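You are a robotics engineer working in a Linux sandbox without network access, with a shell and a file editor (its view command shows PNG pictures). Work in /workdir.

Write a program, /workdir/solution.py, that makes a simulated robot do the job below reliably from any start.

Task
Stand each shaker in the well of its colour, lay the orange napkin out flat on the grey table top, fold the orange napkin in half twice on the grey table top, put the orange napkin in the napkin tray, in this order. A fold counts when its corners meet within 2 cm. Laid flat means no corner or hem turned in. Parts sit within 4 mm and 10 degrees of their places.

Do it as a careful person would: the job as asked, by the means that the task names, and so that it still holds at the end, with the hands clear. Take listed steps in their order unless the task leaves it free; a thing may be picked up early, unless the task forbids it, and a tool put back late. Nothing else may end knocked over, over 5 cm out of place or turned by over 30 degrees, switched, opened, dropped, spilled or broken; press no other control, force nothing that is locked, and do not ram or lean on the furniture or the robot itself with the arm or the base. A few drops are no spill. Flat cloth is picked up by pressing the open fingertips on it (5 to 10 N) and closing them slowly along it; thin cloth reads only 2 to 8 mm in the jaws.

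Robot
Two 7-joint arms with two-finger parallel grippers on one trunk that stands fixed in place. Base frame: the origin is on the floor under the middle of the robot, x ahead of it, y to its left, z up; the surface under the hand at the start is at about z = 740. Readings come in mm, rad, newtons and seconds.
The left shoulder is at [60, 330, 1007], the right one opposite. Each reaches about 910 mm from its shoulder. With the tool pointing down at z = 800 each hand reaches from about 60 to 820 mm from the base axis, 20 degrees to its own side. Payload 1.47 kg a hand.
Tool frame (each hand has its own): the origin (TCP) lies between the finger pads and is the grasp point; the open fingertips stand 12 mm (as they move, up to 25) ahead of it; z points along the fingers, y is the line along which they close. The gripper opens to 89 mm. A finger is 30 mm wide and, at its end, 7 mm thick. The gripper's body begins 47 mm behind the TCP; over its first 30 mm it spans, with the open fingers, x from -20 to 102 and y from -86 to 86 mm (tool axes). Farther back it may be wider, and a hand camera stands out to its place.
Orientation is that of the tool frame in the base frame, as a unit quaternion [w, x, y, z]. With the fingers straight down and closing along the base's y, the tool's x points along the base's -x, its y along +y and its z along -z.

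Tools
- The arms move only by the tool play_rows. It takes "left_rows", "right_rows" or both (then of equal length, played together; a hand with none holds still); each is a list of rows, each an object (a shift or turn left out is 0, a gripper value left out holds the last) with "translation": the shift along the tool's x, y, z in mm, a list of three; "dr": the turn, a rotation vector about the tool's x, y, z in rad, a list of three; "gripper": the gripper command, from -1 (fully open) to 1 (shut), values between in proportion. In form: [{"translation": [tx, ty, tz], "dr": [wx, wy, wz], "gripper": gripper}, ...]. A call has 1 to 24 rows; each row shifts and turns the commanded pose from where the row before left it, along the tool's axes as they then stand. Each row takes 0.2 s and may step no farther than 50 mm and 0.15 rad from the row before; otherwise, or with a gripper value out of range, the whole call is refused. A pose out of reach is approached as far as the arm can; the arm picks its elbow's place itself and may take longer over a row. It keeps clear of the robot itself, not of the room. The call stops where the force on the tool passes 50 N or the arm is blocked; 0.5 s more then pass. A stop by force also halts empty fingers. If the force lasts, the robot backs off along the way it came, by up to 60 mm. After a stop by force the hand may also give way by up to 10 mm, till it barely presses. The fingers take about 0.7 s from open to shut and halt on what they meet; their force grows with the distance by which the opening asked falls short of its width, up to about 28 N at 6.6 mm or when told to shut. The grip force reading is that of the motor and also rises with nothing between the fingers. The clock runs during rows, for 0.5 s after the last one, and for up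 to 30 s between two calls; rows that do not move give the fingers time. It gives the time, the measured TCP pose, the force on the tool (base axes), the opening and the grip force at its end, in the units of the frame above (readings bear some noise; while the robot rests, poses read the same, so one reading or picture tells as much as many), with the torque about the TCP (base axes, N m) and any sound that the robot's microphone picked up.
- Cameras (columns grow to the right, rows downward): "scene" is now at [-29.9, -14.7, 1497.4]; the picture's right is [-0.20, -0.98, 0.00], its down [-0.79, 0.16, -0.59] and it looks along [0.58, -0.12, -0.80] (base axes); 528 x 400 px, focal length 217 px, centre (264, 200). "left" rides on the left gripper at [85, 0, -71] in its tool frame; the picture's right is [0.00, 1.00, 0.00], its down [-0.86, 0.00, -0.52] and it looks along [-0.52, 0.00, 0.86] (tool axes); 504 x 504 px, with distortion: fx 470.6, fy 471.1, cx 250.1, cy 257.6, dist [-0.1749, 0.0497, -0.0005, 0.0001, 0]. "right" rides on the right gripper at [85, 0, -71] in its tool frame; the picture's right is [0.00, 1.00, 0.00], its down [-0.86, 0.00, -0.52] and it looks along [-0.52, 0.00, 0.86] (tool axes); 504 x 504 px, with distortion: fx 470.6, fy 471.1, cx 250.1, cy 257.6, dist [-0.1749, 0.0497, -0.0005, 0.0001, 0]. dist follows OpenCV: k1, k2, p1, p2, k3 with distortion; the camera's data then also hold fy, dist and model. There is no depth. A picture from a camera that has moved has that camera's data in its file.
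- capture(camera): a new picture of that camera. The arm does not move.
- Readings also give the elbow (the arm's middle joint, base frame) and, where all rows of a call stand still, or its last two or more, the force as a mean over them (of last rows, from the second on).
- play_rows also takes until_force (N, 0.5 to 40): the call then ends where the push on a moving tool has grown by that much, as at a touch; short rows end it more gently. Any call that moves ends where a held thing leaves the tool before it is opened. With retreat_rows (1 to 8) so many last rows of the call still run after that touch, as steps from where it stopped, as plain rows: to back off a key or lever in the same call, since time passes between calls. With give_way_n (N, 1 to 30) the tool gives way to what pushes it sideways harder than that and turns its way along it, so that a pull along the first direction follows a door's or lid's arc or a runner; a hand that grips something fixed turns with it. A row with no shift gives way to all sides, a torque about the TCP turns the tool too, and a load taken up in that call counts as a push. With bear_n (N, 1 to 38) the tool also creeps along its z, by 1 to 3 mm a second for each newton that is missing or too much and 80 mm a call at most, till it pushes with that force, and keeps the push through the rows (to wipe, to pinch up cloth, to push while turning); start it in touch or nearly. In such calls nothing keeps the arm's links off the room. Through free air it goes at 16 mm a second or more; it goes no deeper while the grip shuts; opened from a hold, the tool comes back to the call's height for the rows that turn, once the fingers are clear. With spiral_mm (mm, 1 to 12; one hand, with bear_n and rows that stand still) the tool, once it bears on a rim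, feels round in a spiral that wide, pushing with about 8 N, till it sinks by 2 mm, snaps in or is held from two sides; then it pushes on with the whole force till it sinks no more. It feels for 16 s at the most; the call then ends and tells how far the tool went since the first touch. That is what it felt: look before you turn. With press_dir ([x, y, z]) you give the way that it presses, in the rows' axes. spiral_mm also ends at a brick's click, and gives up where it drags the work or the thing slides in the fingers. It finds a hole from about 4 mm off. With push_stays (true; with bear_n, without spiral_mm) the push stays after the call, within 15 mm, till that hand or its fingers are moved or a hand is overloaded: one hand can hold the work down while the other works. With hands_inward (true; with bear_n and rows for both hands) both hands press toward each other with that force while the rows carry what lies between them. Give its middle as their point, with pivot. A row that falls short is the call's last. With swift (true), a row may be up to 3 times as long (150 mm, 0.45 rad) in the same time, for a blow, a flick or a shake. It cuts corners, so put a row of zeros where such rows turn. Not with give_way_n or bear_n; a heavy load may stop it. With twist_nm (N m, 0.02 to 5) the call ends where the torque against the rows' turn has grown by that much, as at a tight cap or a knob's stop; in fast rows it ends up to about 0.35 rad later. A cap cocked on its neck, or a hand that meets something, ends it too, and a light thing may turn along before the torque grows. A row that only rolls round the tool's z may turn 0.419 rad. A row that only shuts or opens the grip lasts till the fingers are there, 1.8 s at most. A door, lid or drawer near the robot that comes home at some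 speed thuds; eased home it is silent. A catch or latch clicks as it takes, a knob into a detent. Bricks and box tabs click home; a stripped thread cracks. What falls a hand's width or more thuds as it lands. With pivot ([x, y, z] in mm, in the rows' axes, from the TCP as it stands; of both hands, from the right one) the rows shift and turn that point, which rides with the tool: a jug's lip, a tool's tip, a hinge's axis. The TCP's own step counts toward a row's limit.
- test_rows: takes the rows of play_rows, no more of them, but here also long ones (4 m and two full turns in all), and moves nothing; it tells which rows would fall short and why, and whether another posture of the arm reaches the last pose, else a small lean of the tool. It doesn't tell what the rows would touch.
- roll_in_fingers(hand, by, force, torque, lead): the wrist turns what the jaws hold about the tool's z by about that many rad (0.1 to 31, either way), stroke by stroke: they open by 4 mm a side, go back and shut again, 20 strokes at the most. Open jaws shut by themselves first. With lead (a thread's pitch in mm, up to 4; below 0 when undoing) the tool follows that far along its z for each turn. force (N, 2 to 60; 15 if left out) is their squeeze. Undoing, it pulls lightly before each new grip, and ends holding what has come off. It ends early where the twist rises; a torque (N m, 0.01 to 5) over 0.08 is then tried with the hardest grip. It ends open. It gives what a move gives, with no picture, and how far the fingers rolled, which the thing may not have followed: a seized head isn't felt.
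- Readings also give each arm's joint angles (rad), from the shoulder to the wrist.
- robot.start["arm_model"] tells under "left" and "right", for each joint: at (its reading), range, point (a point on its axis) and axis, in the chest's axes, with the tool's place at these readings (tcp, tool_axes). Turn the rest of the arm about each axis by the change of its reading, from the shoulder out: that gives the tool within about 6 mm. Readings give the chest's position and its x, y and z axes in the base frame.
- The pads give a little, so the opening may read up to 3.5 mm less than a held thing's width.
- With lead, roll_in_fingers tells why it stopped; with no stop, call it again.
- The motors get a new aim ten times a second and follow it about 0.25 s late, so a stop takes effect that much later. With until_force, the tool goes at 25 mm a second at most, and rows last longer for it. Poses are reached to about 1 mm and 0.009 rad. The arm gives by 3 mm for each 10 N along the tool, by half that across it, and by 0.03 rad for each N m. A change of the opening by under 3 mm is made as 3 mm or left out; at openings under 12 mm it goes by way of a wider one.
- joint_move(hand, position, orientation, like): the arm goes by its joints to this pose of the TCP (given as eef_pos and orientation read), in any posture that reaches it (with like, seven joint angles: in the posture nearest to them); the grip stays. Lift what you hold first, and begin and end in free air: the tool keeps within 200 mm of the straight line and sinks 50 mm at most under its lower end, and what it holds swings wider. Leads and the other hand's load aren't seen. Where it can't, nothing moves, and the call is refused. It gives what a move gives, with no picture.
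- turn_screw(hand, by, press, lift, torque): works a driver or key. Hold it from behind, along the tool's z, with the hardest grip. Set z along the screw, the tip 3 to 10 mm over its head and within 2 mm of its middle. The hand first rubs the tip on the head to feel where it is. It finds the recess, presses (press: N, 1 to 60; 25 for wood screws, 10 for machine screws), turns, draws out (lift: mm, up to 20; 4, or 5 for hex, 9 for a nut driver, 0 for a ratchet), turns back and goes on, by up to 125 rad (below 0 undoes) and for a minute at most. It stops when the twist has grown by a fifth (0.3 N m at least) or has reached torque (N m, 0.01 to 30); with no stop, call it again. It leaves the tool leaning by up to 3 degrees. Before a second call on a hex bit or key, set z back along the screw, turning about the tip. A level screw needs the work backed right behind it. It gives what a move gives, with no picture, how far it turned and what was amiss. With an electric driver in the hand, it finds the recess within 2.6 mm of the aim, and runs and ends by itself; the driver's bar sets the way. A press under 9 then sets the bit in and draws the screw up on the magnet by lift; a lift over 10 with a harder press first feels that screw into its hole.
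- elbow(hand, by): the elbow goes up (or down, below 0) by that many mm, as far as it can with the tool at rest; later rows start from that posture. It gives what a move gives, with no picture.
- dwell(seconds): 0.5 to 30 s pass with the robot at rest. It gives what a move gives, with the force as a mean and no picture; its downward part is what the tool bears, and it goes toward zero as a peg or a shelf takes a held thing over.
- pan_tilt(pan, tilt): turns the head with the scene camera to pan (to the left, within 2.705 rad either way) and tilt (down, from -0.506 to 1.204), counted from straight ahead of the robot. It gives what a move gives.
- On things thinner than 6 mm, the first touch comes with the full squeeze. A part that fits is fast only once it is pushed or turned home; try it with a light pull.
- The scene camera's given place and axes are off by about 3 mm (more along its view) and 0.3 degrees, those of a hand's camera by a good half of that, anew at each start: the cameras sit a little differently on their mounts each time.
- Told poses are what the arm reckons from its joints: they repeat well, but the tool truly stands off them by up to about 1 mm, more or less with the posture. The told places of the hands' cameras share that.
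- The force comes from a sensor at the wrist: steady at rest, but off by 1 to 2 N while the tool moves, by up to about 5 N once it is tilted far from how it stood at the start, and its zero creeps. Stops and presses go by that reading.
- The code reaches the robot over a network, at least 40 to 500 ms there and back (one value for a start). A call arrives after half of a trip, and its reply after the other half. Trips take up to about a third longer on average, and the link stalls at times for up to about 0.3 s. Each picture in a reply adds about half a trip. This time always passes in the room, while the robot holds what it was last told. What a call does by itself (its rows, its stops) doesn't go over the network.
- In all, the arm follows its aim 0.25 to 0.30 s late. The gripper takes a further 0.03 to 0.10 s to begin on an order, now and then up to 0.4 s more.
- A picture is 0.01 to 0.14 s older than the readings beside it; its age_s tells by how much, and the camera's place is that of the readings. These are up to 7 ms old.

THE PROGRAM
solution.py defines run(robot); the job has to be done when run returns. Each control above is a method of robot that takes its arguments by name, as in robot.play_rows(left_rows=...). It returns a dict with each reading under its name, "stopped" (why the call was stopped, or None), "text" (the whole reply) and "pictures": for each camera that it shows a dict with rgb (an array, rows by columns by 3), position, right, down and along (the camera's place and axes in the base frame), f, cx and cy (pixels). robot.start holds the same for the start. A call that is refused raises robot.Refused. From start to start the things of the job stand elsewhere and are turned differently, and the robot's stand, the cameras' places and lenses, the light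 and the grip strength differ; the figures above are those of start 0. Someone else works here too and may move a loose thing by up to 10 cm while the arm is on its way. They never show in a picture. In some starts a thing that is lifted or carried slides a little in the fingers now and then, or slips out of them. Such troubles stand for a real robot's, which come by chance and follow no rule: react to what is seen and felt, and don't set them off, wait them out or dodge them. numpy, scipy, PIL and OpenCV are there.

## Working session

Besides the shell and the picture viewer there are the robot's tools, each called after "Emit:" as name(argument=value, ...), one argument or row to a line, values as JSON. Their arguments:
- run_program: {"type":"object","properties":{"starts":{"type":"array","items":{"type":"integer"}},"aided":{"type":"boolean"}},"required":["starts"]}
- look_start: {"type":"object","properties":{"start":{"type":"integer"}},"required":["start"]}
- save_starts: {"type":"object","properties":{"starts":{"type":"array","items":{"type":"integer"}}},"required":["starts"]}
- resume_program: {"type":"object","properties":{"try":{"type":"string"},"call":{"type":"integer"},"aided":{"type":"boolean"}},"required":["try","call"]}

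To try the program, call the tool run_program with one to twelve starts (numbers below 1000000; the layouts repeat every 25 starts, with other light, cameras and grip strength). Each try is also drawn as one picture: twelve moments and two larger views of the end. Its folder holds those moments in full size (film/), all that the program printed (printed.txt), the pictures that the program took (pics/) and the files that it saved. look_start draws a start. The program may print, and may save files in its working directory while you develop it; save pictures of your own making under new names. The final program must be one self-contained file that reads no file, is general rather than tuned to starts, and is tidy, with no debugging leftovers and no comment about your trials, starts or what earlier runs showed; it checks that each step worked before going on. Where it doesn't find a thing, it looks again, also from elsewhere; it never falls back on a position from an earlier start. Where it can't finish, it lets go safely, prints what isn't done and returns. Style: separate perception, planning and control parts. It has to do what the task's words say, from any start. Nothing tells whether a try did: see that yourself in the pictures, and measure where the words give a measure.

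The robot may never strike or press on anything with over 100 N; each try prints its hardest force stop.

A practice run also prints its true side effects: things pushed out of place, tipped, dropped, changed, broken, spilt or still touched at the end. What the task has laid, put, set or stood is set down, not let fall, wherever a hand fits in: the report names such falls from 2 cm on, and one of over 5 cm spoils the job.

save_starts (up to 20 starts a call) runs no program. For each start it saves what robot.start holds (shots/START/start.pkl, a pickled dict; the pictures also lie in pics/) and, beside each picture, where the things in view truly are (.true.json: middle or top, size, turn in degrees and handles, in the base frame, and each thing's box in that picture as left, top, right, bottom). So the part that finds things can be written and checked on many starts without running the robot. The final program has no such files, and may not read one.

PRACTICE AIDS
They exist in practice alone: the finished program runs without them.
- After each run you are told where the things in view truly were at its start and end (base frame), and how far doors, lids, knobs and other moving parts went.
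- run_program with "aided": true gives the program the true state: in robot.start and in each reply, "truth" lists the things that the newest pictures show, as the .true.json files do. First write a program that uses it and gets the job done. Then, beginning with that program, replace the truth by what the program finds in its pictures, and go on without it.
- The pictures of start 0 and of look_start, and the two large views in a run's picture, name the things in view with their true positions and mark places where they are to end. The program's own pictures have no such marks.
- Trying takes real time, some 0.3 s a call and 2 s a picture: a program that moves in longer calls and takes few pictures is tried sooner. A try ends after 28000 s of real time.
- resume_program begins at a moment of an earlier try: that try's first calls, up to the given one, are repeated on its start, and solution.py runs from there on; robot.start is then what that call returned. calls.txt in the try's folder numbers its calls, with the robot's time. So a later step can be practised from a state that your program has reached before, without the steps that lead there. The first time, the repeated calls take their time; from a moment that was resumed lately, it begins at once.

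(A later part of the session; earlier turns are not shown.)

```bash
cd /workdir; cat src/c_napkin.py src/d_plan.py
```

```text
# ---- napkin ------------------------------------------------------------------------------------------

@dataclass
class Corner:
    """A tip of the napkin's outline, so many mm along that outline."""
    tip: np.ndarray
    outward: np.ndarray
    along: int
    sharpness: float = 0.0      # 1 where two straight hems meet squarely; a fold is rounded
    bared: float = 30.0         # how far both hems run straight from the tip
    doubt: float = 2.0          # minus the logarithm of the chance that it is one of the cloth's own corners


def fit_line(points):
    """A point and the direction of the straight line through these points, strays being left out."""
    weight = np.ones(len(points))
    for scale in (8.0, 4.0, 2.0, 2.0):
        middle = np.average(points, axis=0, weights=weight)
        way = np.linalg.svd((points - middle) * np.sqrt(weight)[:, None], full_matrices=False)[2][0]
        weight = 1 / (1 + ((points - middle) @ left_of(way) / scale) ** 2)
    return middle, way


def crossing_of(first, second):
    (a, u), (b, v) = first, second
    return a + u * np.linalg.lstsq(np.column_stack([u, -v]), b - a, rcond=None)[0][0]


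class Napkin:
    """The napkin as one picture shows it from above."""

    def __init__(self, picture, grid, z):
        self.grid, self.z, self.eye = grid, z, picture.place
        self.colours, seen = picture.top_view(grid, z)
        mask = ndimage.binary_closing(orange_mask(self.colours) & seen, iterations=1)
        labels, count = ndimage.label(ndimage.binary_opening(mask, iterations=int(5 / grid.step)))
        sizes = np.bincount(labels.ravel())[1:] * grid.step ** 2
        if count == 0 or sizes.max() < 600:
            raise Trouble("the napkin is not in view")
        body = labels == 1 + sizes.argmax()
        self.mask = ndimage.binary_fill_holes(ndimage.binary_dilation(body, iterations=int(12 / grid.step), mask=mask))
        self.spread = self.mask.sum() * (grid.step / NAPKIN_SIDE) ** 2      # the share of it that shows
        self.centre = grid.xy[self.mask].mean(0)
        self.in_view = ndimage.minimum_filter(seen, int(12 / grid.step), mode="constant")
        self.cut_off = bool((self.mask & ~self.in_view).any())
        self.outline = self._outline()
        self.corners = self._corners()
        self.quad = self._quad()

    def _outline(self):
        """The outline, anticlockwise, with a point every mm."""
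        contours, _ = cv2.findContours(self.mask.astype(np.uint8), cv2.RETR_EXTERNAL, cv2.CHAIN_APPROX_NONE)
        points = self.grid.place(max(contours, key=len)[:, 0, ::-1])
        points = ndimage.gaussian_filter1d(points, 1.0, axis=0, mode="wrap")
        if cv2.contourArea(points.astype(np.float32), oriented=True) < 0:
            points = points[::-1]
        lengths = np.concatenate([[0], np.cumsum(np.linalg.norm(np.diff(points, axis=0), axis=1))])
        return np.column_stack([np.interp(np.arange(0, lengths[-1]), lengths, points[:, k]) for k in range(2)])

    def _openings(self, reach):
        """The angle of the outline at each point, measured to the points so far before and after it."""
        before, after = (np.roll(self.outline, shift, 0) - self.outline for shift in (reach, -reach))
        return (np.arctan2(before[:, 1], before[:, 0]) - np.arctan2(after[:, 1], after[:, 0])) % (2 * math.pi)

    def _tips(self, reach, spacing):
        opening = self._openings(reach)
        tips = np.flatnonzero((opening == ndimage.minimum_filter1d(opening, spacing, mode="wrap")) & (opening < math.radians(132)))
        return [int(index) for index in tips if self.grid.read(self.in_view, self.outline[index], order=0)]

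    def _sharp_corner(self, index):
        """The corner in which two straight stretches of the outline meet here, or None."""
        points = np.roll(self.outline, -index, 0)
        legs = [points[sign * np.arange(4, 19)] for sign in (-1, 1)]
        lines = [(middle, way * np.sign(way @ (middle - points[0]))) for middle, way in map(fit_line, legs)]
        angle = math.acos(np.clip(lines[0][1] @ lines[1][1], -1, 1))
        if not math.radians(40) < angle < math.radians(135):
            return None
        tip = crossing_of(*lines)
        bluntness = max(norm(tip - points[0]) * math.tan(angle / 2) - 1.5, 0)
        bend = max(np.abs((leg - middle) @ left_of(way)).max() for leg, (middle, way) in zip(legs, lines))
        sharpness = math.exp(-((angle - math.pi / 2) / 0.45) ** 2 - (bluntness / 1.8) ** 2 - max(bend - 0.4, 0) ** 2)
        strays = [np.abs((points[sign * np.arange(4, 60)] - middle) @ left_of(way)) for sign, (middle, way) in zip((-1, 1), lines)]
        bared = 4.0 + np.argmax(np.append(np.maximum(*strays) > 5.0, True))
        return Corner(tip, -unit(lines[0][1] + lines[1][1]), index, sharpness, bared) if sharpness > 0.25 else None

    def blunt_corner(self, index):
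        """Any point of the outline, taken as a corner."""
        points = np.roll(self.outline, -index, 0)
        return Corner(points[0], -left_of(unit(points[45] - points[-45])), index)

    def _corners(self):
        """Sharp and blunt tips; the cloth's own corners tend to be sharp, pointed and far from its middle."""
        corners = list(filter(None, map(self._sharp_corner, self._tips(12, 21))))
        corners += [self.blunt_corner(index) for index in self._tips(45, 61)
                    if all(norm(self.outline[index] - corner.tip) > 22.0 for corner in corners)]
        opening = self._openings(45)
        for corner in corners:
            odds = 2.0 + 2.4 * corner.sharpness ** 3 + max(norm(corner.tip - self.centre) - 120.0, 0.0) / 53.0 - 1.4 * opening[corner.along]
            corner.doubt = math.log1p(math.exp(-odds))
        return corners

    def hem_between(self, first, second):
        """The outline from one corner on to another."""
        return np.roll(self.outline, -first.along, 0)[:(second.along - first.along) % len(self.outline)]

    def _quad(self):
        """The four straight lines that follow the outline best, away from its corners; side 0 faces the robot."""
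        box = cv2.boxPoints(cv2.minAreaRect(self.outline.astype(np.float32))).astype(float)
        box = Quad(box[np.argsort([azimuth(corner - box.mean(0)) for corner in box])])
        offsets = self.outline - box.corners[:, None]
        depths = np.array([offset @ left_of(unit(side)) for offset, side in zip(offsets, box.sides)])
        lines = []
        for k, side in enumerate(box.sides):
            share = offsets[k] @ side / (side @ side)
            points = self.outline[(depths.argmin(0) == k) & (np.abs(share - 0.5) < 0.42)]
            lines.append(fit_line(points) if len(points) > 20 else (box.corners[k], unit(side)))
        return Quad(np.array([crossing_of(lines[k - 1], lines[k]) for k in range(4)])).facing(heading(math.pi))

    def corner_gaps(self):
        """How far the cloth stays short of each corner of its quad."""
        return np.linalg.norm(self.outline - self.quad.corners[:, None], axis=-1).min(1)

    def dents(self):
        """How far the hems stray from the quad in the quarter round each corner, the corner itself left out."""
        depths = np.min([(self.outline - corner) @ left_of(unit(side)) for corner, side in zip(self.quad.corners, self.quad.sides)], axis=0)
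        distances = np.linalg.norm(self.outline - self.quad.corners[:, None], axis=-1)
        return np.array([np.abs(depths[(distances.argmin(0) == k) & (distances[k] > 30.0)]).max(initial=0.0) for k in range(4)])

    def rumpling(self):
        """The area, in square mm, over which shading shows ridges or edges inside the outline."""
        grey = np.log(self.colours[..., 0] + 0.02)
        weight = ndimage.binary_erosion(self.mask, iterations=2).astype(np.float32)
        fine, coarse = (cv2.GaussianBlur(grey * weight, (0, 0), sigma / self.grid.step)
                        / (cv2.GaussianBlur(weight, (0, 0), sigma / self.grid.step) + 1e-6) for sigma in (1.0, 5.0))
        inside = ndimage.binary_erosion(self.mask, iterations=int(7 / self.grid.step))
        return float((inside & (np.abs(fine - coarse) > 0.05)).sum() * self.grid.step ** 2)

    def is_unmoved(self, picture):
        """Whether a later picture, which may show only a part of it, agrees with this one."""
        colours, seen = picture.top_view(self.grid, self.z)
        seen &= np.linalg.norm(self.grid.xy - picture.place[:2], axis=-1) < 220.0
        orange = ndimage.binary_closing(orange_mask(colours), iterations=2)
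        differs = ndimage.binary_opening((orange != self.mask) & seen & self.in_view, iterations=int(5 / self.grid.step))
        return differs.sum() * self.grid.step ** 2 < 500.0


def corner_flaws(views, quad):
    """How far each corner of a quad is turned in and how high it stands, by its shift between two slanted views."""
    diagonals = np.array([quad.diagonal(k) for k in range(4)])
    gaps, slants = [], []
    for view in views:
        corners = view.quad.facing(-left_of(quad.sides[0])).corners
        gaps.append((corners * diagonals).sum(1) - (view.outline @ diagonals.T).max(0))
        slants.append(((corners - view.eye[:2]) * diagonals).sum(1) / (view.eye[2] - TABLE_Z))
    heights = np.maximum((gaps[1] - gaps[0]) / (slants[0] - slants[1]), 0.0)
    return np.mean(gaps + heights * slants, axis=0), heights


def hem_crossing(picture, quad, k, z):
    """Where the two hems at a corner of a quad would meet, as a close picture shows them."""
    close = Napkin(picture, Grid.around(quad.corners[k], 130, 1.0), z)
    offsets = close.outline[close.grid.read(close.in_view, close.outline, order=0) > 0] - quad.corners[k]
    lines = []
    for way in (unit(quad.sides[k]), -unit(quad.sides[k - 1])):
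        along, across = offsets @ way, offsets @ left_of(way)
        hem = (along > 40.0) & (along < 115.0) & (np.abs(across) < 28.0)
        if hem.sum() < 20:
            raise Trouble("the napkin has been moved")
        lines.append((quad.corners[k] + np.median(across[hem]) * left_of(way), way))
    return crossing_of(*lines)


def corner_shift(picture, quad, numbers, z):
    """How far these corners of a quad have moved, as a close picture shows them; zero if it shows none."""
    close = Napkin(picture, Grid.around(quad.corners[numbers].mean(0), 120, 0.8), z)
    shifts = [corner.tip - quad.corners[k] for corner in close.corners for k in numbers
              if corner.sharpness and norm(corner.tip - quad.corners[k]) < 35 and corner.outward @ quad.diagonal(k) > 0.85]
    return np.mean(shifts, axis=0) if shifts else np.zeros(2)


def trailing_angle(picture, pinch, ahead):
    """By how much the napkin that trails behind a pinch is turned from this direction; zero if too little of it shows."""
    grid = Grid.around(pinch, 190, 2.0)
    colours, seen = picture.top_view(grid, TABLE_Z + 8.0)
    offsets = pinch - grid.xy[ndimage.binary_opening(orange_mask(colours) & seen, iterations=3)]
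    distances = np.linalg.norm(offsets, axis=1)
    tail = offsets[(distances > 80.0) & (distances < 190.0) & (offsets @ ahead > 0.2 * distances)]
    return wrap(azimuth(tail.mean(0)) - azimuth(ahead)) if len(tail) * grid.step ** 2 > 2500.0 else 0.0


def find_napkin(pictures):
    """The middle of the largest orange patch on the table, or None."""
    colours, seen = mosaic(pictures, SURVEY_GRID, TABLE_Z + 10)
    labels, count = ndimage.label(ndimage.binary_opening(orange_mask(colours) & seen, iterations=6))
    if count == 0:
        return None
    return SURVEY_GRID.xy[labels == 1 + np.bincount(labels.ravel())[1:].argmax()].mean(0)


def without_camera_error(quads, yaws):
    """A quad from two views at different yaws: the error of the camera's mount turns with the yaw and drops out."""
    first, second = quads[0], quads[1].facing(-left_of(quads[0].sides[0]))
    seen = [quad.centre @ [1, 1j] for quad in (first, second)]
    turns = np.exp(1j * np.array(yaws))
    centre = (seen[0] * turns[1] - seen[1] * turns[0]) / (turns[1] - turns[0])
    return Quad((first.corners - first.centre + second.corners - second.centre) / 2 + [centre.real, centre.imag])


def bare_table(pictures, table, slabs, before):
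    """For each cell of the survey grid, how far it lies inside the bare table top; under the napkin it is as before."""
    grid = SURVEY_GRID
    colours, seen = mosaic(pictures, grid, TABLE_Z)
    colours = cv2.GaussianBlur(colours, (0, 0), 1.0)
    _, saturation, value = hsv(colours)
    grey = (saturation < 0.2) & (value > 0.35 * np.median(value[seen]))
    cloth = ndimage.binary_fill_holes(ndimage.binary_opening(orange_mask(colours), iterations=3))
    taken = ndimage.binary_opening(np.where(ndimage.binary_dilation(cloth, iterations=8), before < 0, seen & ~grey))
    taken |= ndimage.binary_opening(~seen, iterations=12) | (table.margin(grid.xy) < 0)
    for slab in slabs:
        taken |= slab.distance(grid.xy) < 2.0
    return (ndimage.distance_transform_edt(~taken) - ndimage.distance_transform_edt(taken)) * grid.step


# ======================================================================================================
# Planning
# ======================================================================================================

SHOULDERS = {"left": np.array([60.0, 330.0, 1007.0]), "right": np.array([60.0, -330.0, 1007.0])}
SIDES = {"left": 1.0, "right": -1.0}
ARM_LENGTH, WRIST_OFFSET, WRIST_TO_TCP = 648.8, 76.0, 247.0
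GRASP_DEPTH = 7.0                       # the TCP lies this far under a shaker's cap
PICK_GAP, RELEASE_GAP = 60.0, 44.0
LOOK_RISE = 70.0                        # a shaker is looked at from this far above the grasp
LOOK_BACK = 52.0                        # a well is looked at from this far before it
CARRY_LEVELS = (STAND_TOP + 26.0, WELL_FLOOR + SHAKER_HEIGHT + 20.0)   # of a carried shaker's foot, which may slide down
TILTS = np.radians([20, 30, 38, 45, 52])
LYING_TILT = -0.44                      # of the tool as it takes a lying shaker; it then turns by a right angle
WIDE_GAP = 82.0
EASY_SPOT = np.array([500.0, 0.0])      # either hand can work here at any yaw
TRAVEL_Z = TABLE_Z + 130.0              # above this the fingers pass over everything


@dataclass
class World:
    """What is known of the things on the table."""
    table: Table = None
    stand: Slab = None
    tray: Slab = None
    bare: np.ndarray = field(default_factory=lambda: np.ones(SURVEY_GRID.shape))    # see bare_table
    standing: dict = field(default_factory=dict)        # colour -> centre of the cap
    lying: dict = field(default_factory=dict)           # colour -> Slab
    stand_shift: np.ndarray = field(default_factory=lambda: np.zeros(2))    # by which the hands have slid the stand
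    stand_turn: float = 0.0                             # and turned it
    retreats: int = 0                                   # of the stand from the napkin's way
    napkin: np.ndarray = None                           # its middle
    work_area: Slab = None                              # where it is spread; points away from the robot
    tried: list = field(default_factory=list)           # where the corners lie by which it was last to be hung
    slides: int = 0                                     # made since it was last laid down
    touch_ups: list = field(default_factory=list)       # likewise
    squarings: int = 0                                  # likewise
    hangs: int = 0                                      # made since it was last folded
    creases: list = field(default_factory=list)         # the directions in which the creases of its folds face
    first_folds: int = 0                                # made so far
    presses: int = 0                                    # of the top hem since the second fold
    misses: int = 0                                     # of the pinch that is due
    chance: np.random.Generator = field(default_factory=lambda: np.random.default_rng(0))

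    @property
    def folds(self):
        return len(self.creases)

    def leads_to_creases(self, direction):
        """How nearly a direction points to the side or corner at which the folded napkin is closed; zero if it is open."""
        return direction @ unit(np.sum([np.zeros(2)] + self.creases, axis=0))

    def laid_down(self, middle, tried=()):
        """The napkin has been hung and laid down anew."""
        self.napkin, self.tried, self.creases = middle, list(tried), []
        self.slides, self.touch_ups, self.squarings = 0, [], 0

    def is_home(self, colour):
        cap = self.standing.get(colour)
        return cap is not None and norm(cap[:2] - well_of(self.stand, colour)) < 6.0

    def floor(self, xy):
        """The height over the table of the surface at this place."""
        return TRAY_FLOOR - TABLE_Z if self.tray.distance(xy) < 0 else 0.0

    def clearance(self, points, skip=()):
        """The least distance from these points to the wall and to anything that stands on the table."""
        xy, z = points[..., :2], points[..., 2]
        columns = [(np.abs(self.tray.distance(xy) + TRAY_WALL / 2) - TRAY_WALL / 2, TRAY_RIM)]
        columns += [(slab.distance(xy), slab.top) for name, slab in {"stand": self.stand, **self.lying}.items()
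                    if name not in skip]
        columns += [(np.linalg.norm(xy - cap[:2], axis=-1) - SHAKER_RADIUS, cap[2])
                    for name, cap in self.standing.items() if name not in skip]
        gaps = [np.hypot(np.maximum(side, 0), np.maximum(z - top, 0)) + np.minimum(np.maximum(side, z - top), 0)
                for side, top in columns]
        return float(np.min(gaps + [self.table.to_wall(xy)]))


@lru_cache(maxsize=None)
def gripper_points(gap):
    """Points on the gripper's surface in the tool frame."""
    clouds = []
    for low, high in gripper_boxes(gap):
        step = 6.0 if high[2] > -48 and high[1] - low[1] < 40 else 14.0
        cloud = np.stack(np.meshgrid(*[np.linspace(a, b, int((b - a) / step) + 2) for a, b in zip(low, high)]), -1)
        cloud = cloud.reshape(-1, 3)
        clouds.append(cloud[(np.isclose(cloud, low) | np.isclose(cloud, high)).any(1) & (cloud[:, 2] > -170)])
    return np.vstack(clouds)


def gripper_clearance(world, position, frame, gap, skip=()):
    return world.clearance(position + gripper_points(gap) @ frame.T, skip)


def reach_margin(hand, position, frame):
    """How much farther the arm could stretch at this pose."""
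    to_shoulder = SHOULDERS[hand] - (position - WRIST_TO_TCP * frame[:, 2])
    along = to_shoulder @ frame[:, 2]
    return ARM_LENGTH - math.hypot(along, norm(to_shoulder - along * frame[:, 2]) - WRIST_OFFSET)


def outward_yaw(hand, xy):
    return azimuth(np.asarray(xy)[:2] - SHOULDERS[hand][:2])


def pose_cost(world, hand, position, frame, gap, skip, rise):
    """How awkward a pose is that is approached from above; infinite if it is out of reach or too tight."""
    margin = min(reach_margin(hand, position + lift * UP, frame) for lift in (0.0, rise))
    if margin < 8.0:
        return math.inf
    room = gripper_clearance(world, position, frame, gap, skip)
    if room < 1.0:
        return math.inf
    swing = wrap(azimuth(frame[:, 0]) - outward_yaw(hand, position))
    return 0.5 * swing ** 2 + 3.0 * max(0.0, 1 - room / 10.0) ** 2 + 3.0 * max(0.0, 1 - margin / 40.0) ** 2


def shaker_points(centre, axis):
    """Points on a shaker's side."""
    across = unit(np.cross(axis, (0.3, 0.5, 0.7)))
    return np.array([centre + share * SHAKER_HEIGHT * axis + SHAKER_RADIUS * turn_matrix(k * math.pi / 6 * axis) @ across
                     for share in np.linspace(-0.5, 0.5, 5) for k in range(12)])


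def is_free(world, colour, poses, load, gap, room):
    """Whether the gripper and its load, points in the tool frame, keep this room on a way through these poses."""
    points = np.vstack([gripper_points(gap), load])
    for (start, frame), (end, last) in zip(poses, poses[1:]):
        turn = turn_vector(frame.T @ last)
        for share in np.linspace(0, 1, int(norm(end - start) / 10 + norm(turn) * 8) + 2):
            if world.clearance(start + share * (end - start) + points @ (frame @ turn_matrix(share * turn)).T, (colour,)) < room:
                return False
    return True


def free_spots(world, near):
    """Bare places within easy reach of both hands, the nearest first."""
    spots = Grid((440, -180), (680, 180), 30.0).xy.reshape(-1, 2)
    spots = [spot for spot in spots[SURVEY_GRID.read(world.bare, spots) > 45.0]
             if norm(spot - world.napkin) > 170.0 and world.clearance(at_height(spot, TABLE_Z)) > 50.0]
    return sorted(spots, key=lambda spot: norm(spot - near))


# ---- standing shakers --------------------------------------------------------------------------------

def best_yaw(world, hand, cap, tilt, gap, skip):
    """The cheapest way to have the fingers round a shaker with its cap here: (cost, yaw)."""
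    outward = outward_yaw(hand, cap)
    return min((pose_cost(world, hand, cap - GRASP_DEPTH * UP, tool_frame(yaw, tilt), gap, skip, LOOK_RISE), yaw)
               for yaw in outward + np.radians(np.arange(-70, 71, 10)))


@dataclass
class Transfer:
    """How one hand takes a standing shaker and sets it down."""
    cost: float
    hand: str
    tilt: float
    pick_yaw: float
    place_yaw: float
    target: np.ndarray      # where its cap is to be


def plan_transfer(world, colour, target):
    """The best transfer of a standing shaker to where its cap shall be, or None."""
    best = None
    for hand, tilt in product(HANDS, TILTS):
        pick_cost, pick_yaw = best_yaw(world, hand, world.standing[colour], tilt, PICK_GAP, (colour,))
        place_cost, place_yaw = best_yaw(world, hand, target, tilt, RELEASE_GAP, (colour,))
        crossing = max(0.0, -SIDES[hand] * (world.standing[colour][1] + target[1]) / 2)
        cost = pick_cost + place_cost + 1.5 * tilt ** 2 + crossing / 100.0
        if cost < (best.cost if best else math.inf):
            best = Transfer(cost, hand, float(tilt), pick_yaw, place_yaw, target)
    return best


def plan_aside(world, colour):
    """A transfer of a standing shaker to a free spot of the table, or None."""
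    spots = free_spots(world, world.standing[colour][:2])[:3]
    return next(filter(None, (plan_transfer(world, colour, at_height(spot, TABLE_Z + SHAKER_HEIGHT)) for spot in spots)), None)


def seated_cap(stand, colour):
    return at_height(well_of(stand, colour), WELL_FLOOR + SHAKER_HEIGHT)


def well_in_reach(stand, colour, margin=16.0):
    cap = seated_cap(stand, colour)
    return any(reach_margin(hand, cap - GRASP_DEPTH * UP, tool_frame(outward_yaw(hand, cap), TILTS[-1])) > margin
               for hand in HANDS)


def plan_carry(world, colour, start, plan):
    """The lowest free way for a held shaker, as tool poses; the last but one is where its well is looked at."""
    before = plan.target[:2] - LOOK_BACK * heading(plan.place_yaw)
    side = left_of(unit(before - start[:2]))
    yaws = (plan.pick_yaw, (plan.pick_yaw + plan.place_yaw) / 2, plan.place_yaw, plan.place_yaw)
    ways = [[(at_height(xy, level + SHAKER_HEIGHT - GRASP_DEPTH), tool_frame(yaw, plan.tilt)) for xy, yaw in
             zip((start, (start[:2] + before) / 2 + bend * side, before, plan.target), yaws)]
            for level in CARRY_LEVELS for bend in (0, 40, -40, 80, -80)]
    load = shaker_points((GRASP_DEPTH - SHAKER_HEIGHT / 2) * UP, UP) @ tool_frame(0.0, plan.tilt)
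    return next((way for way in ways if is_free(world, colour, way, load, 2 * SHAKER_RADIUS, 8.0)), ways[5])


# ---- lying shakers -----------------------------------------------------------------------------------

@dataclass
class Carry:
    """How one hand takes a lying shaker: the first pose is the grasp, the last that at which it is set down."""
    hand: str
    width: float            # of the shaker between the fingers
    poses: list


def grasp_cost(world, colour, hand, position, frame, width):
    """How awkward a grasp of a lying shaker is; infinite if it cannot be made."""
    if abs(wrap(azimuth(frame[:, 0]) - outward_yaw(hand, position))) > 2.6 or reach_margin(hand, position, frame) < 20.0:
        return math.inf
    return pose_cost(world, hand, position, frame, min(width + 24.0, WIDE_GAP), (colour,), TRAVEL_Z - position[2])


def lying_carries(world, colour, shaker, hand, grasp, width, tilts, end_height):
    """Free carries from this grasp, each with its spot and its turn; the tool goes from the first tilt to the second."""
    position, frame = grasp
    swing = wrap(azimuth(frame[:, 0]) - outward_yaw(hand, position))
    centre = at_height(shaker.centre, shaker.top - SHAKER_RADIUS)
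    offset = (centre - position) @ frame
    load = (shaker_points(centre, at_height(heading(shaker.yaw), 0.0)) - position) @ frame
    for level, spot, aside in product((TABLE_Z + 62.0, TABLE_Z + 125.0), free_spots(world, EASY_SPOT)[:12], (0.0, 0.6, -0.6)):
        yaw = outward_yaw(hand, spot) + aside
        stops = [(at_height(shaker.centre, level), frame),
                 (at_height((shaker.centre + spot) / 2, level), tool_frame(yaw + (swing - aside) / 2, tilts[0] / 2)),
                 (at_height(spot, level), tool_frame(yaw)),
                 (at_height(spot, TABLE_Z + 62.0), tool_frame(yaw, tilts[1])),
                 (at_height(spot, TABLE_Z + end_height), tool_frame(yaw, tilts[1]))]
        poses = [(place - axes @ offset, axes) for place, axes in stops]
        if is_free(world, colour, poses[::-1], load, width, 5.0):
            yield Carry(hand, width, [grasp] + poses), spot, yaw - azimuth(frame[:, 0])


def cap_grasps(world, colour, shaker):
    """The hands that can take a lying shaker from its cap's side, the better first: (cost, hand, grasp)."""
    grasp = at_height(shaker.point(12.0), shaker.top - 4.0), tool_frame(shaker.yaw, LYING_TILT)
    costs = sorted((grasp_cost(world, colour, hand, *grasp, 2 * SHAKER_RADIUS), hand) for hand in HANDS)
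    return [(cost, hand, grasp) for cost, hand in costs if cost < math.inf]


def plan_stand_up(world, colour, shaker):
    """The carry that turns a lying shaker upright, or None."""
    return next((carry for _, hand, grasp in cap_grasps(world, colour, shaker) for carry, _, _ in lying_carries(
        world, colour, shaker, hand, grasp, 2 * SHAKER_RADIUS, (LYING_TILT, LYING_TILT + math.pi / 2), SHAKER_HEIGHT / 2)), None)


def plan_relay(world, colour):
    """The carry that takes a lying shaker across or by its ends, and lays it where it can be turned upright; or None."""
    shaker, grasps = world.lying[colour], []
    for tilt, quarter, hand in product((0.0, 0.35, 0.7), range(4), HANDS):
        frame = tool_frame(shaker.yaw + quarter * math.pi / 2, tilt)
        width = SHAKER_HEIGHT if quarter % 2 else 2 * SHAKER_RADIUS
        grasp = at_height(shaker.centre, shaker.top - SHAKER_RADIUS) - (11.0 + 5.0 * tilt) * frame[:, 2], frame
        cost = grasp_cost(world, colour, hand, *grasp, width) + 2.0 * tilt + quarter % 2 + world.chance.uniform(0.0, 1.0)
        if cost < math.inf:
            grasps.append((cost, hand, grasp, width, (tilt, tilt)))
    for _, *grasp in sorted(grasps, key=lambda option: option[0]):
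        for carry, spot, turn in lying_carries(world, colour, shaker, *grasp, SHAKER_RADIUS):
            laid = Slab(spot, shaker.yaw + turn, shaker.size, TABLE_Z + 2 * SHAKER_RADIUS)
            if any(cost < 2.2 for cost, _, _ in cap_grasps(world, colour, laid)):
                return carry
    return None


# ---- stand -------------------------------------------------------------------------------------------

def stand_and_load(world):
    return ("stand", *(colour for colour, cap in world.standing.items() if world.stand.distance(cap) < 0))


def stand_has_room(world, shift, turn):
    outline = np.vstack([world.stand.moved(share * shift, share * turn).outline() for share in (0.33, 0.66, 1.0)])
    fresh = outline[world.stand.distance(outline) > 20.0]
    return (world.clearance(at_height(outline, TABLE_Z), stand_and_load(world)) > 8.0
            and np.all(SURVEY_GRID.read(world.bare, fresh) > 0.0))


def plan_stand_grip(world, shift, turn):
    """The hand and its two poses that slide the stand by its near end, or None."""
    stand = world.stand
    flip = math.pi * (heading(stand.yaw) @ stand.centre < 0)
    options = []
    for hand, tilt in product(HANDS, TILTS):
        height = TABLE_Z + 4.0 + tip_length(STAND_SIZE[1]) * math.cos(tilt) + 16.0 * math.sin(tilt)
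        start, end = ((at_height(slab.centre - (STAND_SIZE[0] / 2 - 12.0) * heading(slab.yaw + flip), height),
                       tool_frame(slab.yaw + flip, tilt)) for slab in (stand, stand.moved(shift, turn)))
        cost = pose_cost(world, hand, *start, WIDE_GAP, ("stand",), LOOK_RISE)
        cost += pose_cost(world, hand, *end, WIDE_GAP, stand_and_load(world), LOOK_RISE)
        options.append((cost, hand, start, end))
    cost, *grip = min(options, key=lambda option: option[0])
    return grip if cost < math.inf else None


def plan_stand_shift(world):
    """The least (shift, turn) of the stand that brings its empty wells within reach, or None."""
    empty = [colour for colour in COLOURS if not world.is_home(colour)]
    shifts = product(Grid((-120, -100), (20, 100), 10.0).xy.reshape(-1, 2), np.radians(np.arange(-24, 25, 4)))
    for shift, turn in sorted(shifts, key=lambda pair: norm(pair[0]) + 100 * abs(pair[1])):
        moved = world.stand.moved(shift, turn)
        if (all(well_in_reach(moved, colour, 26.0) for colour in empty) and stand_has_room(world, shift, turn)
                and plan_stand_grip(world, shift, turn)):
            return shift, float(turn)
    return None
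```

```bash
cd /workdir; cat src/e_clothplan.py
```

```text
# ---- napkin ------------------------------------------------------------------------------------------

TIP_PINCHES = {"all layers": (-6.0, 40.0), "deeper": (-6.0, 48.0), "top layer": (10.0, 56.0)}   # both fingers' way in from the tip
SURE_PAIR = 4.5                     # up to this doubt, two corners are taken at once
FLAT_GAPS = (6.0, 7.5, 9.5)         # by how much a corner may stay short, after so many strokes
FLAT_HEIGHT = 10.0                  # and how high it may stand
BEND_WAY = ((28, 28), (55, 50), (90, 52), (120, 30), (128, 4))   # of a tip that is bent back: depth and height
SKEW, SKEW_SLACK = 4.5, 6.0         # by which the flat napkin's diagonals are to differ
FOLD_INSET = 17.0                   # a pinch on the first fold's line lies this far from the hem
FOLD_GAP = 40.0
FOLD_HANG = 122.0                   # the length by which the halves hang under the fingertips
SWEEP_LEAD = 6.0                    # the outer finger of a sweep starts this far beyond the cloth
HEM_DEPTH = 46.0                    # and the inner one stands this far inside
CORNER_DEPTHS = (27.0, 31.0, 35.0, 40.0)    # in turn; the deeper a pinch on the closed corner, the more it draws the top layer
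LAYER = 0.85                        # the cloth's thickness under a fingertip
FLIP_RISE = ((-0.88, 0.42, 0.0), (-0.5, 0.8, 0.0), (0.05, 0.95, 0.0), (0.6, 0.62, -0.25))
FLIP_FALL = ((0.92, 0.35, 0.25), (1.11, 0.0, 0.5))   # place and height in radii about the fold's line, and the lean
TRAY_WAY = ((0, 12), (10, 16), (50, 34), (110, 50), (170, 50), (232, 44), (255, 16))   # distance before the end, fingertips' height
TRAY_CHECKS = (232, 170, 110)       # there the hand is turned so that the napkin trails in line


def is_spread(napkin):
    """Whether the napkin lies open, but for flaws at its corners."""
    return napkin.quad.lengths.min() > 0.9 * NAPKIN_SIDE and napkin.spread > 0.9 and napkin.corner_gaps().max() < 32.0


def wavy_corners(napkin, slack):
    """For each corner of the open napkin, whether a hem near it is dented or gathered by more than the slack."""
    gathered = napkin.quad.lengths < NAPKIN_SIDE - 1.5 * slack
    return (napkin.dents() > slack) | gathered | np.roll(gathered, 1)


def is_folded(napkin, creases, slack):
    """Whether the napkin's outline is the rectangle that these folds give, to within about this slack."""
    wanted = NAPKIN_SIDE * np.array([0.5, 0.5, 1 / len(creases), 1 / len(creases)])
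    errors = np.abs(np.sort(napkin.quad.lengths) - wanted) - 3.0 * (wanted == NAPKIN_SIDE)
    pinched = [napkin.quad.diagonal(k) @ creases[0] > 0 for k in range(4)]      # the first crease's ends are left blunt
    return max(*errors, *napkin.corner_gaps() / np.where(pinched, 2.0, 1.3), *napkin.dents()) < slack


def is_smooth(napkin, folds):
    """Whether the top layer of the folded napkin lies down and out to its corners."""
    return napkin.rumpling() < (350.0, 1300.0)[folds - 1]


def overhang(world, napkin):
    """How far the napkin reaches beyond the tray's outside."""
    return world.tray.distance(napkin.outline).max()


def laying_way(length, drag):
    """The fingertips' way, as (distance before the end, height), that lays hanging cloth down with its hem trailing.

    The hem meets the table at a shallow angle and is dragged on, so that it cannot tuck under.
    """
    run = np.array([0.0, 0.33, 0.6, 0.79, 0.93, 1.0]) * length + np.array([0.0, 0.65, 0.85, 0.93, 1.0, 1.0]) * drag
    heights = np.array([1.0, 0.87, 0.65, 0.43, 0.2, 0.0]) * length
    return [(run[-1] + 38.0, length + 15.0), *zip(run[-1] - run, heights)]


@dataclass
class Stroke:
    """Pressed on the cloth, the fingers' middle slides from start to end while their opening changes."""
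    start: np.ndarray
    end: np.ndarray
    yaw: float
    gaps: tuple
    lean: tuple = (0.0, 0.0)    # of the tool's back end, as a vector of the plan

    @property
    def frame(self):
        return leaned(tool_frame(self.yaw), self.lean, norm(self.lean))

    def reverse(self):
        return replace(self, start=self.end, end=self.start, gaps=self.gaps[::-1])


def edge_pinch(edge, outward, yaw, depths, layers, drawing=False):
    """A pinch between two depths inside an edge; the outer finger comes to the inner, or both move if it is drawing.

    An outer finger that starts beyond the edge runs on the table and pushes all layers before it.
    """
    gap, middle = depths[1] - depths[0], edge - np.mean(depths) * outward
    lean = (layers * LAYER / gap if depths[0] < 0 else 0.0) * outward
    return Stroke(middle, middle if drawing else edge - depths[1] * outward, yaw, (gap, 0.0), lean)


def smoothing_stroke(corner, outward, yaw, gap):
    """The inner finger holds the cloth down behind a tip that is turned in, while the outer one strokes it out."""
    depth = float(np.clip(2.0 * gap + 22.0, 46.0, 84.0))
    inner, gaps = corner - depth * outward, (12.0, depth + 2.0)
    return Stroke(inner + gaps[0] / 2 * outward, inner + gaps[1] / 2 * outward, yaw, gaps, -0.02 * outward)


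def reaching_pose(hand, xy, height, frame):
    """A fingertip pose, leaned toward the shoulder as far as the arm's reach asks for."""
    for lean in np.arange(0.0, 0.7, 0.04):
        pose = fingertip_pose(xy, height, leaned(frame, SHOULDERS[hand][:2] - xy, lean))
        if reach_margin(hand, *pose) > 18.0:
            break
    return pose


def pinch_cost(world, hand, point, yaw):
    position, frame = fingertip_pose(point, world.floor(point), tool_frame(yaw))
    room = max(SURVEY_GRID.read(world.bare, point), -world.tray.distance(point))
    if abs(wrap(yaw - outward_yaw(hand, point))) > 2.6 or room < 6.0:
        return math.inf
    return pose_cost(world, hand, position, frame, 46.0, (), 100.0) + max(0.0, 24.0 - room) / 2.0


def can_press(world, strokes):
    return all(pinch_cost(world, hand, stroke.start, stroke.yaw) < math.inf for hand, stroke in strokes.items())


def best_pinch(world, point, direction):
    """The hand and the yaw for a pinch here that closes along this direction: (cost, hand, yaw)."""
    yaws = {hand: closing_yaw(direction, outward_yaw(hand, point)) for hand in HANDS}
    return min((pinch_cost(world, hand, point, yaw) - SIDES[hand] * point[1] / 200.0, hand, yaw)
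               for hand, yaw in yaws.items())


def square_of(area):
    return Quad(np.array([area.point(*NAPKIN_SIDE / 2 * np.array(signs)) for signs in ((-1, 1), (-1, -1), (1, -1), (1, 1))]))


def corner_pinch(world, quad, k):
    """The cost, the hand and the yaw for work on a corner of the flat napkin."""
    return best_pinch(world, quad.corners[k] - 21.0 * quad.diagonal(k), quad.diagonal(k))


def plan_work_area(world):
    """The bare place within easy reach of both hands on which the napkin is spread."""
    centres = Grid((330, -300), (600, 300), 8.0).xy.reshape(-1, 2)
    patch = Grid.around((0, 0), NAPKIN_SIDE / 2, NAPKIN_SIDE / 14).xy.reshape(-1, 2)
    options = []
    for yaw in np.radians(np.arange(-30, 31, 10)):
        points = centres[:, None] + patch @ np.array([heading(yaw), left_of(heading(yaw))])
        room = SURVEY_GRID.read(world.bare, points).min(-1)
        landing = points + 50.0 * heading(yaw)      # the hem first meets the table this far beyond
        elbow_room = np.min([world.stand.distance(landing), world.tray.distance(landing) + 10.0, world.tray.distance(points) - 10.0], (0, 2))
        costs = np.linalg.norm(centres - (410, 0), axis=1) / 12 + 20 * abs(yaw) - np.minimum(room, 36.0) - np.minimum(elbow_room, 45.0) / 3
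        options += [(cost, Slab(centre, float(yaw), (NAPKIN_SIDE, NAPKIN_SIDE), TABLE_Z)) for cost, centre in zip(costs[room > -15.0], centres[room > -15.0])]
    if not options:
        raise Trouble("there is no room on the table to spread the napkin")
    options = sorted(options, key=lambda option: option[0])[:40]
    return min(options, key=lambda option: option[0] + sum(min(corner_pinch(world, square_of(option[1]), k)[0], 12.0) for k in range(4)))[1]


def tray_diagonal(tray, direction):
    """Of the four directions along the tray's diagonals, the one nearest to a given one."""
    return heading(azimuth(direction) + wrap(tray.yaw + math.pi / 4 - azimuth(direction), math.pi / 2))


def plan_stand_retreat(world):
    """A shift of the stand that takes it out of the napkin's way over the work area and into the tray; None if none is due."""
    area, tray = world.work_area, world.tray
    ahead = tray_diagonal(tray, tray.centre - area.centre)
    lane = Slab(tray.centre - 130.0 * ahead, azimuth(ahead), (260.0, NAPKIN_SIDE / math.sqrt(2)), TABLE_Z)
    needed = np.vstack([area.moved(50.0 * heading(area.yaw), 0.0).outline(), lane.outline()])

    def gain(shift):
        return min(world.stand.moved(shift, 0.0).distance(needed).min(), 50.0) - norm(shift) / 8.0

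    if gain(np.zeros(2)) > -5.0:
        return None
    shifts = sorted(Grid((-40, -140), (140, 140), 10.0).xy.reshape(-1, 2), key=gain, reverse=True)
    return next((shift for shift in shifts if gain(shift) > gain(np.zeros(2)) + 5.0
                 and stand_has_room(world, shift, 0.0) and plan_stand_grip(world, shift, 0.0)), None)


@dataclass
class TouchUp:
    """Work on one corner of the open napkin, which is turned in by this gap."""
    kind: str               # "stroke" it outward or "bend" it back
    corner: int
    gap: float


def plan_touch_ups(world, napkin, gaps, heights):
    """What is due at the corners that are turned in, curled up or wavy; None if one of them does not yield."""
    due = []
    for k, (gap, height, wavy) in enumerate(zip(gaps, heights, wavy_corners(napkin, 6.5))):
        done = [job.kind for job in world.touch_ups if job.corner == k]
        if height > FLAT_HEIGHT + 2.0 * done.count("bend") and gap < 16.0 and done.count("bend") < 2:
            due.append(TouchUp("bend", k, gap))
        elif gap > FLAT_GAPS[min(done.count("stroke"), 2)]:
            if done[-2:] == ["stroke", "stroke"] or done.count("stroke") > 3:
                return None
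            due.append(TouchUp("stroke", k, gap))
        elif wavy and not done:
            due.append(TouchUp("stroke", k, 30.0))
    return due


def plan_slide(world, napkin, goal):
    """A hand and its stroke that draw the napkin toward a place by its leading edge, or None."""
    shift = goal - napkin.centre
    shift, offsets = shift * min(1.0, 110.0 / norm(shift)), napkin.outline - napkin.centre
    lead = offsets @ unit(shift) - 0.4 * np.abs(offsets @ left_of(unit(shift)))
    start = napkin.outline[lead.argmax()] - 18.0 * unit(offsets[lead.argmax()])
    cost, hand, yaw = best_pinch(world, start, shift)
    if cost + pinch_cost(world, hand, start + shift, yaw) == math.inf:
        return None
    return hand, Stroke(start, start + shift, yaw, (0.0, 0.0))


def corner_point(corner):
    return corner.tip - np.mean(TIP_PINCHES["all layers"]) * corner.outward


@dataclass
class Spread:
    """How the hands hang the napkin from two corners; the first hand in corners grips first."""
    corners: dict
    yaws: dict              # of each hand as it pinches
    laid_yaws: dict         # and as it lays the cloth down
    lead: float             # +1: the held hem ends as the far one; -1: as the near one
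    face: float             # +1: it is laid down with the same side up; -1: turned over
    doubt: float            # that these are two neighbouring corners of the cloth


def laid_outward(area, hand, lead):
    """The direction in which a hand's corner points once the napkin lies in the work area."""
    return unit(area.point(lead, SIDES[hand]) - area.centre)


def aside_pose(point, frame, other):
    """The pose in which a hand that has pinched here leaves room for a pinch at the other point."""
    away, span = unit(point - other), norm(point - other)
    lean = np.interp(span, (150.0, 260.0), (0.55, 0.0))
    return fingertip_pose(point + np.clip(118.0 - span, 0.0, 40.0) * away, 10.0, leaned(frame, away, lean))


def hands_apart(points, yaws):
    """The room between the first hand, shut and moved aside, and the second, open and upright."""
    first, second = points
    poses = ((aside_pose(points[first], tool_frame(yaws[first]), points[second]), 0.0),
             (fingertip_pose(points[second], 0.0, tool_frame(yaws[second])), 44.0))
    clouds = [position + gripper_points(gap) @ frame.T for (position, frame), gap in poses]
    return float(KDTree(clouds[0]).query(clouds[1])[0].min())


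def spread_options(world, corners, lead, face, doubt):
    """The ways in which these hands can take these corners, each with its cost."""
    area = world.work_area
    points = {hand: corner_point(corner) for hand, corner in corners.items()}
    points = dict(sorted(points.items(), key=lambda item: -norm(item[1] - SHOULDERS[item[0]][:2])))
    turn = wrap(area.yaw + math.pi / 2 - azimuth(points["left"] - points["right"]))
    if abs(turn) > 1.95:
        return
    twists = {hand: wrap(azimuth(laid_outward(area, hand, lead)) - azimuth(face * corners[hand].outward) - turn) for hand in HANDS}
    for flips in product((0.0, math.pi), repeat=2):
        laid = {hand: closing_yaw(laid_outward(area, hand, lead), flip) for hand, flip in zip(HANDS, flips)}
        yaws = {hand: laid[hand] - turn - twists[hand] for hand in HANDS}
        cost = 1.0 * turn ** 2 + 0.6 * lead + 0.5 * sum(twist ** 2 for twist in twists.values())
        for hand in HANDS:
            swings = (wrap(laid[hand] - outward_yaw(hand, area.centre)), wrap(yaws[hand] - outward_yaw(hand, points[hand])))
            cost += 0.15 * pinch_cost(world, hand, points[hand], yaws[hand]) + 0.15 * wrap(laid[hand]) ** 2
            if abs(swings[0]) > 2.6 or abs(swings[0] - turn - twists[hand] - swings[1]) > math.pi:
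                cost = math.inf
        if cost < math.inf:
            room = hands_apart(points, yaws)
            if room > 12.0:
                yield cost + 20.0 / room + doubt, Spread({hand: corners[hand] for hand in points}, yaws, laid, lead, face, doubt)


def pair_doubt(world, napkin, first, second):
    """How unlikely it is that the napkin opens when hung from a corner and one that follows it on the outline.

    The two ends of a long bundle will do as a last resort: hung from them, it bares its other corners.
    """
    hem, span = napkin.hem_between(first, second), norm(second.tip - first.tip)
    share = len(hem) / NAPKIN_SIDE
    if span < 110.0 or first.doubt + second.doubt > 1.4:
        return math.inf
    doubt = sum(4.0 * corner.doubt + max(0.0, 45.0 - corner.bared) / 12.0 + 4.0 * max(0.0, world.leads_to_creases(corner.outward))
                + 1.5 * any(norm(corner.tip - point) < 60.0 for point in world.tried) for corner in (first, second))
    if span > NAPKIN_SIDE + 12.0 or share > 1.2:
        return doubt + 5.0 if span > 250.0 and napkin.spread < 0.6 else math.inf
    passed = [corner for corner in napkin.corners if 0 < len(napkin.hem_between(first, corner)) < len(hem)]
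    doubt += 20.0 * max(0.0, share - 1.04) + sum(3.0 * corner.sharpness ** 4 for corner in passed)
    if napkin.spread > 0.65:
        doubt += np.abs((hem - first.tip) @ left_of(unit(second.tip - first.tip))).max() / 10.0 + max(0.0, 0.92 - share) * 15.0
    return doubt


def plan_spread(world, napkin, face):
    """The best way to hang the napkin from two corners, or None."""
    best_cost, best = 18.0, None
    for first, second in permutations(napkin.corners, 2):
        doubt = pair_doubt(world, napkin, first, second) + world.chance.uniform(0.0, min(world.hangs, 3) / 2)
        for lead, taken in ((-face, {"left": first, "right": second}), (face, {"left": second, "right": first})):
            for cost, spread in spread_options(world, taken, lead, face, doubt) if doubt < best_cost else ():
                if cost < best_cost:
                    best_cost, best = cost, spread
    return best


def plan_squaring(world, quad):
    """Both hands' strokes that draw a skewed napkin's short diagonal out; None if it lies square enough.

    A skew shifts the upper half sideways in the first fold. It must not overhang toward the tray, where the second begins.
    """
    area = world.work_area
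    quad = quad.facing(-heading(area.yaw))
    diagonals = np.linalg.norm(quad.corners[:2] - quad.corners[2:], axis=1)
    error = diagonals[0] - diagonals[1] - SKEW * np.sign((area.centre - world.tray.centre) @ left_of(heading(area.yaw)))
    if abs(error) < SKEW_SLACK or world.squarings >= 2:
        return None
    strokes = {}
    for hand, k in zip(HANDS, (3, 1) if error > 0 else (0, 2)):
        start, outward = quad.corners[k] - 34.0 * quad.diagonal(k), quad.diagonal(k)
        strokes[hand] = Stroke(start, start + (abs(error) / 2 + 1.5) * outward, closing_yaw(outward, outward_yaw(hand, start)), (0.0, 0.0))
    return strokes if can_press(world, strokes) else None


@dataclass
class Fold:
    """The hands pinch the line of a fold, lift it and lay it down ahead of the two trailing halves."""
    pinches: dict
    lead: np.ndarray        # the side of the line on which the lower half lies, before it is lifted
    end: np.ndarray         # where the line's middle is laid down
    turn: float             # by which it turns on the way
    lean: float             # of the tools along their way, at its end


def plan_first_fold(world, quad):
    """Both hands take the ends of the line across the flat napkin, and lay it down away from the robot; or None."""
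    area = world.work_area
    quad = quad.facing(-heading(area.yaw))
    a, b, c, d = quad.corners
    ends = {"left": (a + d) / 2, "right": (b + c) / 2}
    across = unit(ends["left"] - ends["right"])
    points = {hand: end - SIDES[hand] * FOLD_INSET * across for hand, end in ends.items()}
    pinches = {hand: Stroke(point, point, azimuth(SIDES[hand] * across), (FOLD_GAP, 0.0)) for hand, point in points.items()}
    lead = -left_of(across)
    return Fold(pinches, lead, area.point(55.0), wrap(area.yaw - azimuth(lead)), 0.6) if can_press(world, pinches) else None


@dataclass
class Flip:
    """One hand takes one end of the folded strip and turns it over onto the other."""
    hand: str
    pinch: Stroke
    strip: Quad             # its side 0 is the end that is taken

    @property
    def ahead(self):
        return unit(self.strip.sides[1] - self.strip.sides[3])

    @property
    def radius(self):
        return (self.strip.centre - self.pinch.end) @ self.ahead + 4.0

    def pose(self, place, height, lean):
        return reaching_pose(self.hand, self.strip.centre + place * self.radius * self.ahead, max(height * self.radius, 14.0),
                             leaned(tool_frame(self.pinch.yaw), self.ahead, lean))

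    def correction(self, shift):
        """How to move the landing for a seen shift of the other end; sideways, the slanted view is off by a few mm."""
        sideways = shift @ left_of(self.ahead)
        return at_height(shift - np.clip(sideways, -6.0, 6.0) * left_of(self.ahead), 0.0)

    def leaving(self):
        """Poses and openings by which the lower finger stays while the upper lets the hem spring open, and strokes it down."""
        landing, frame = self.pose(*FLIP_FALL[-1])
        upward = frame[:, 1] * np.sign(frame[2, 1])
        way = [(3.0 * k, k, 11.0 * k) for k in range(1, 6)] + [(66.0, 10.0, 55.0), (76.0, 46.0, 55.0)]
        return [(landing + at_height(on * self.ahead, rise) + gap / 2 * upward + (tip_length(0.0) - tip_length(gap)) * frame[:, 2], frame, gap)
                for on, rise, gap in way]


def plan_second_fold(world, quad):
    """The flip that leaves the new crease toward the tray, else the other; or None."""
    along = unit(quad.sides[np.argmax(quad.lengths)])
    for outward in sorted((along, -along), key=lambda way: way @ (quad.centre - world.tray.centre)):
        strip = quad.facing(outward)
        outward, edge = unit(strip.sides[3] - strip.sides[1]), strip.corners[:2].mean(0)
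        for hand in sorted(HANDS, key=lambda hand: -SIDES[hand] * strip.centre[1]):
            pinch = edge_pinch(edge, outward, closing_yaw(outward, outward_yaw(hand, strip.centre)), (-SWEEP_LEAD, HEM_DEPTH), 2)
            if all(pinch_cost(world, hand, point, pinch.yaw) < math.inf for point in (pinch.start, 2 * strip.centre - pinch.start)):
                return Flip(hand, pinch, strip)
    return None


def plan_hem_press(world, quad):
    """The hand and its outward stroke at the open end of the hem that the second fold has brought on top; or None."""
    quad = quad.facing(-world.creases[1])
    corner, other = sorted(quad.corners[:2], key=lambda corner: corner @ world.creases[0])
    outward = -left_of(unit(quad.sides[0]))
    inner, gaps = corner + 30.0 * unit(other - corner) - 44.0 * outward, (12.0, 37.0)
    cost, hand, yaw = best_pinch(world, inner + 20.0 * outward, outward)
    stroke = Stroke(inner + gaps[0] / 2 * outward, inner + gaps[1] / 2 * outward, yaw, gaps, -0.02 * outward)
    return (hand, stroke) if cost < math.inf else None


@dataclass
class Tow:
    """One hand draws the folded napkin sideways onto the tray's diagonal, and then along it over the rim."""
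    hand: str
    pinch: Stroke
    end: np.ndarray
    ahead: np.ndarray
    run: float              # the fingertips meet the diagonal this far before their end

    @property
    def stations(self):
        return [self.run] + [before for before, _ in TRAY_WAY[::-1] if before < self.run]

    def pose(self, before, twist):
        return reaching_pose(self.hand, self.end - before * self.ahead, np.interp(before, *zip(*TRAY_WAY)),
                             tool_frame(closing_yaw(self.ahead, self.pinch.yaw) + twist))


def plan_tow(world, napkin):
    """The way into the tray, or None. All layers hang together at the closed corner alone, so it leads."""
    tray, quad = world.tray, napkin.quad
    outward = max(map(quad.diagonal, range(4)), key=world.leads_to_creases)
    ahead = tray_diagonal(tray, outward)
    run, least = max((tray.centre - quad.centre) @ ahead, 0.0), TRAY_WAY[-1][0]

    def room(run):
        way = np.vstack([np.linspace(end, tray.centre - run * ahead, 8) for end in (quad.centre, tray.centre - least * ahead)])
        return min(SURVEY_GRID.read(world.bare, way).min(), 100.0) + run / 100

    if tray.distance(quad.centre) > 0:
        run = max(np.arange(least, max(run, least) + 1, 10.0), key=room)
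    tip = quad.centre + ((napkin.outline - quad.centre) @ outward).max() * outward
    depth = CORNER_DEPTHS[min(world.misses, len(CORNER_DEPTHS) - 1)]
    for hand in sorted(HANDS, key=lambda hand: -SIDES[hand] * (quad.centre + tray.centre)[1]):
        pinch = edge_pinch(tip, outward, closing_yaw(outward, outward_yaw(hand, tray.centre)), (-SWEEP_LEAD, depth), 4)
        if can_press(world, {hand: pinch}):
            return Tow(hand, pinch, tray.centre + (norm(pinch.end - quad.centre) + 10.0) * ahead, ahead, run)
    return None


def plan_draw(world, napkin):
    """A hand, a tip of the napkin by which it can draw it out, and the yaw of its pinch; or None."""
    options = []
    for tip in napkin.corners + [napkin.blunt_corner(index) for index in range(0, len(napkin.outline), 30)]:
        cost, hand, yaw = best_pinch(world, corner_point(tip), tip.outward)
        cost = 0.2 * cost + 2.0 * tip.doubt - min(tip.bared, 45.0) / 45.0 + 2.0 * world.leads_to_creases(tip.outward)
        options.append((cost + world.chance.uniform(0.0, 1.0), hand, tip, yaw))
    cost, *draw = min(options, key=lambda option: option[0])
    return draw if cost < math.inf else None
```

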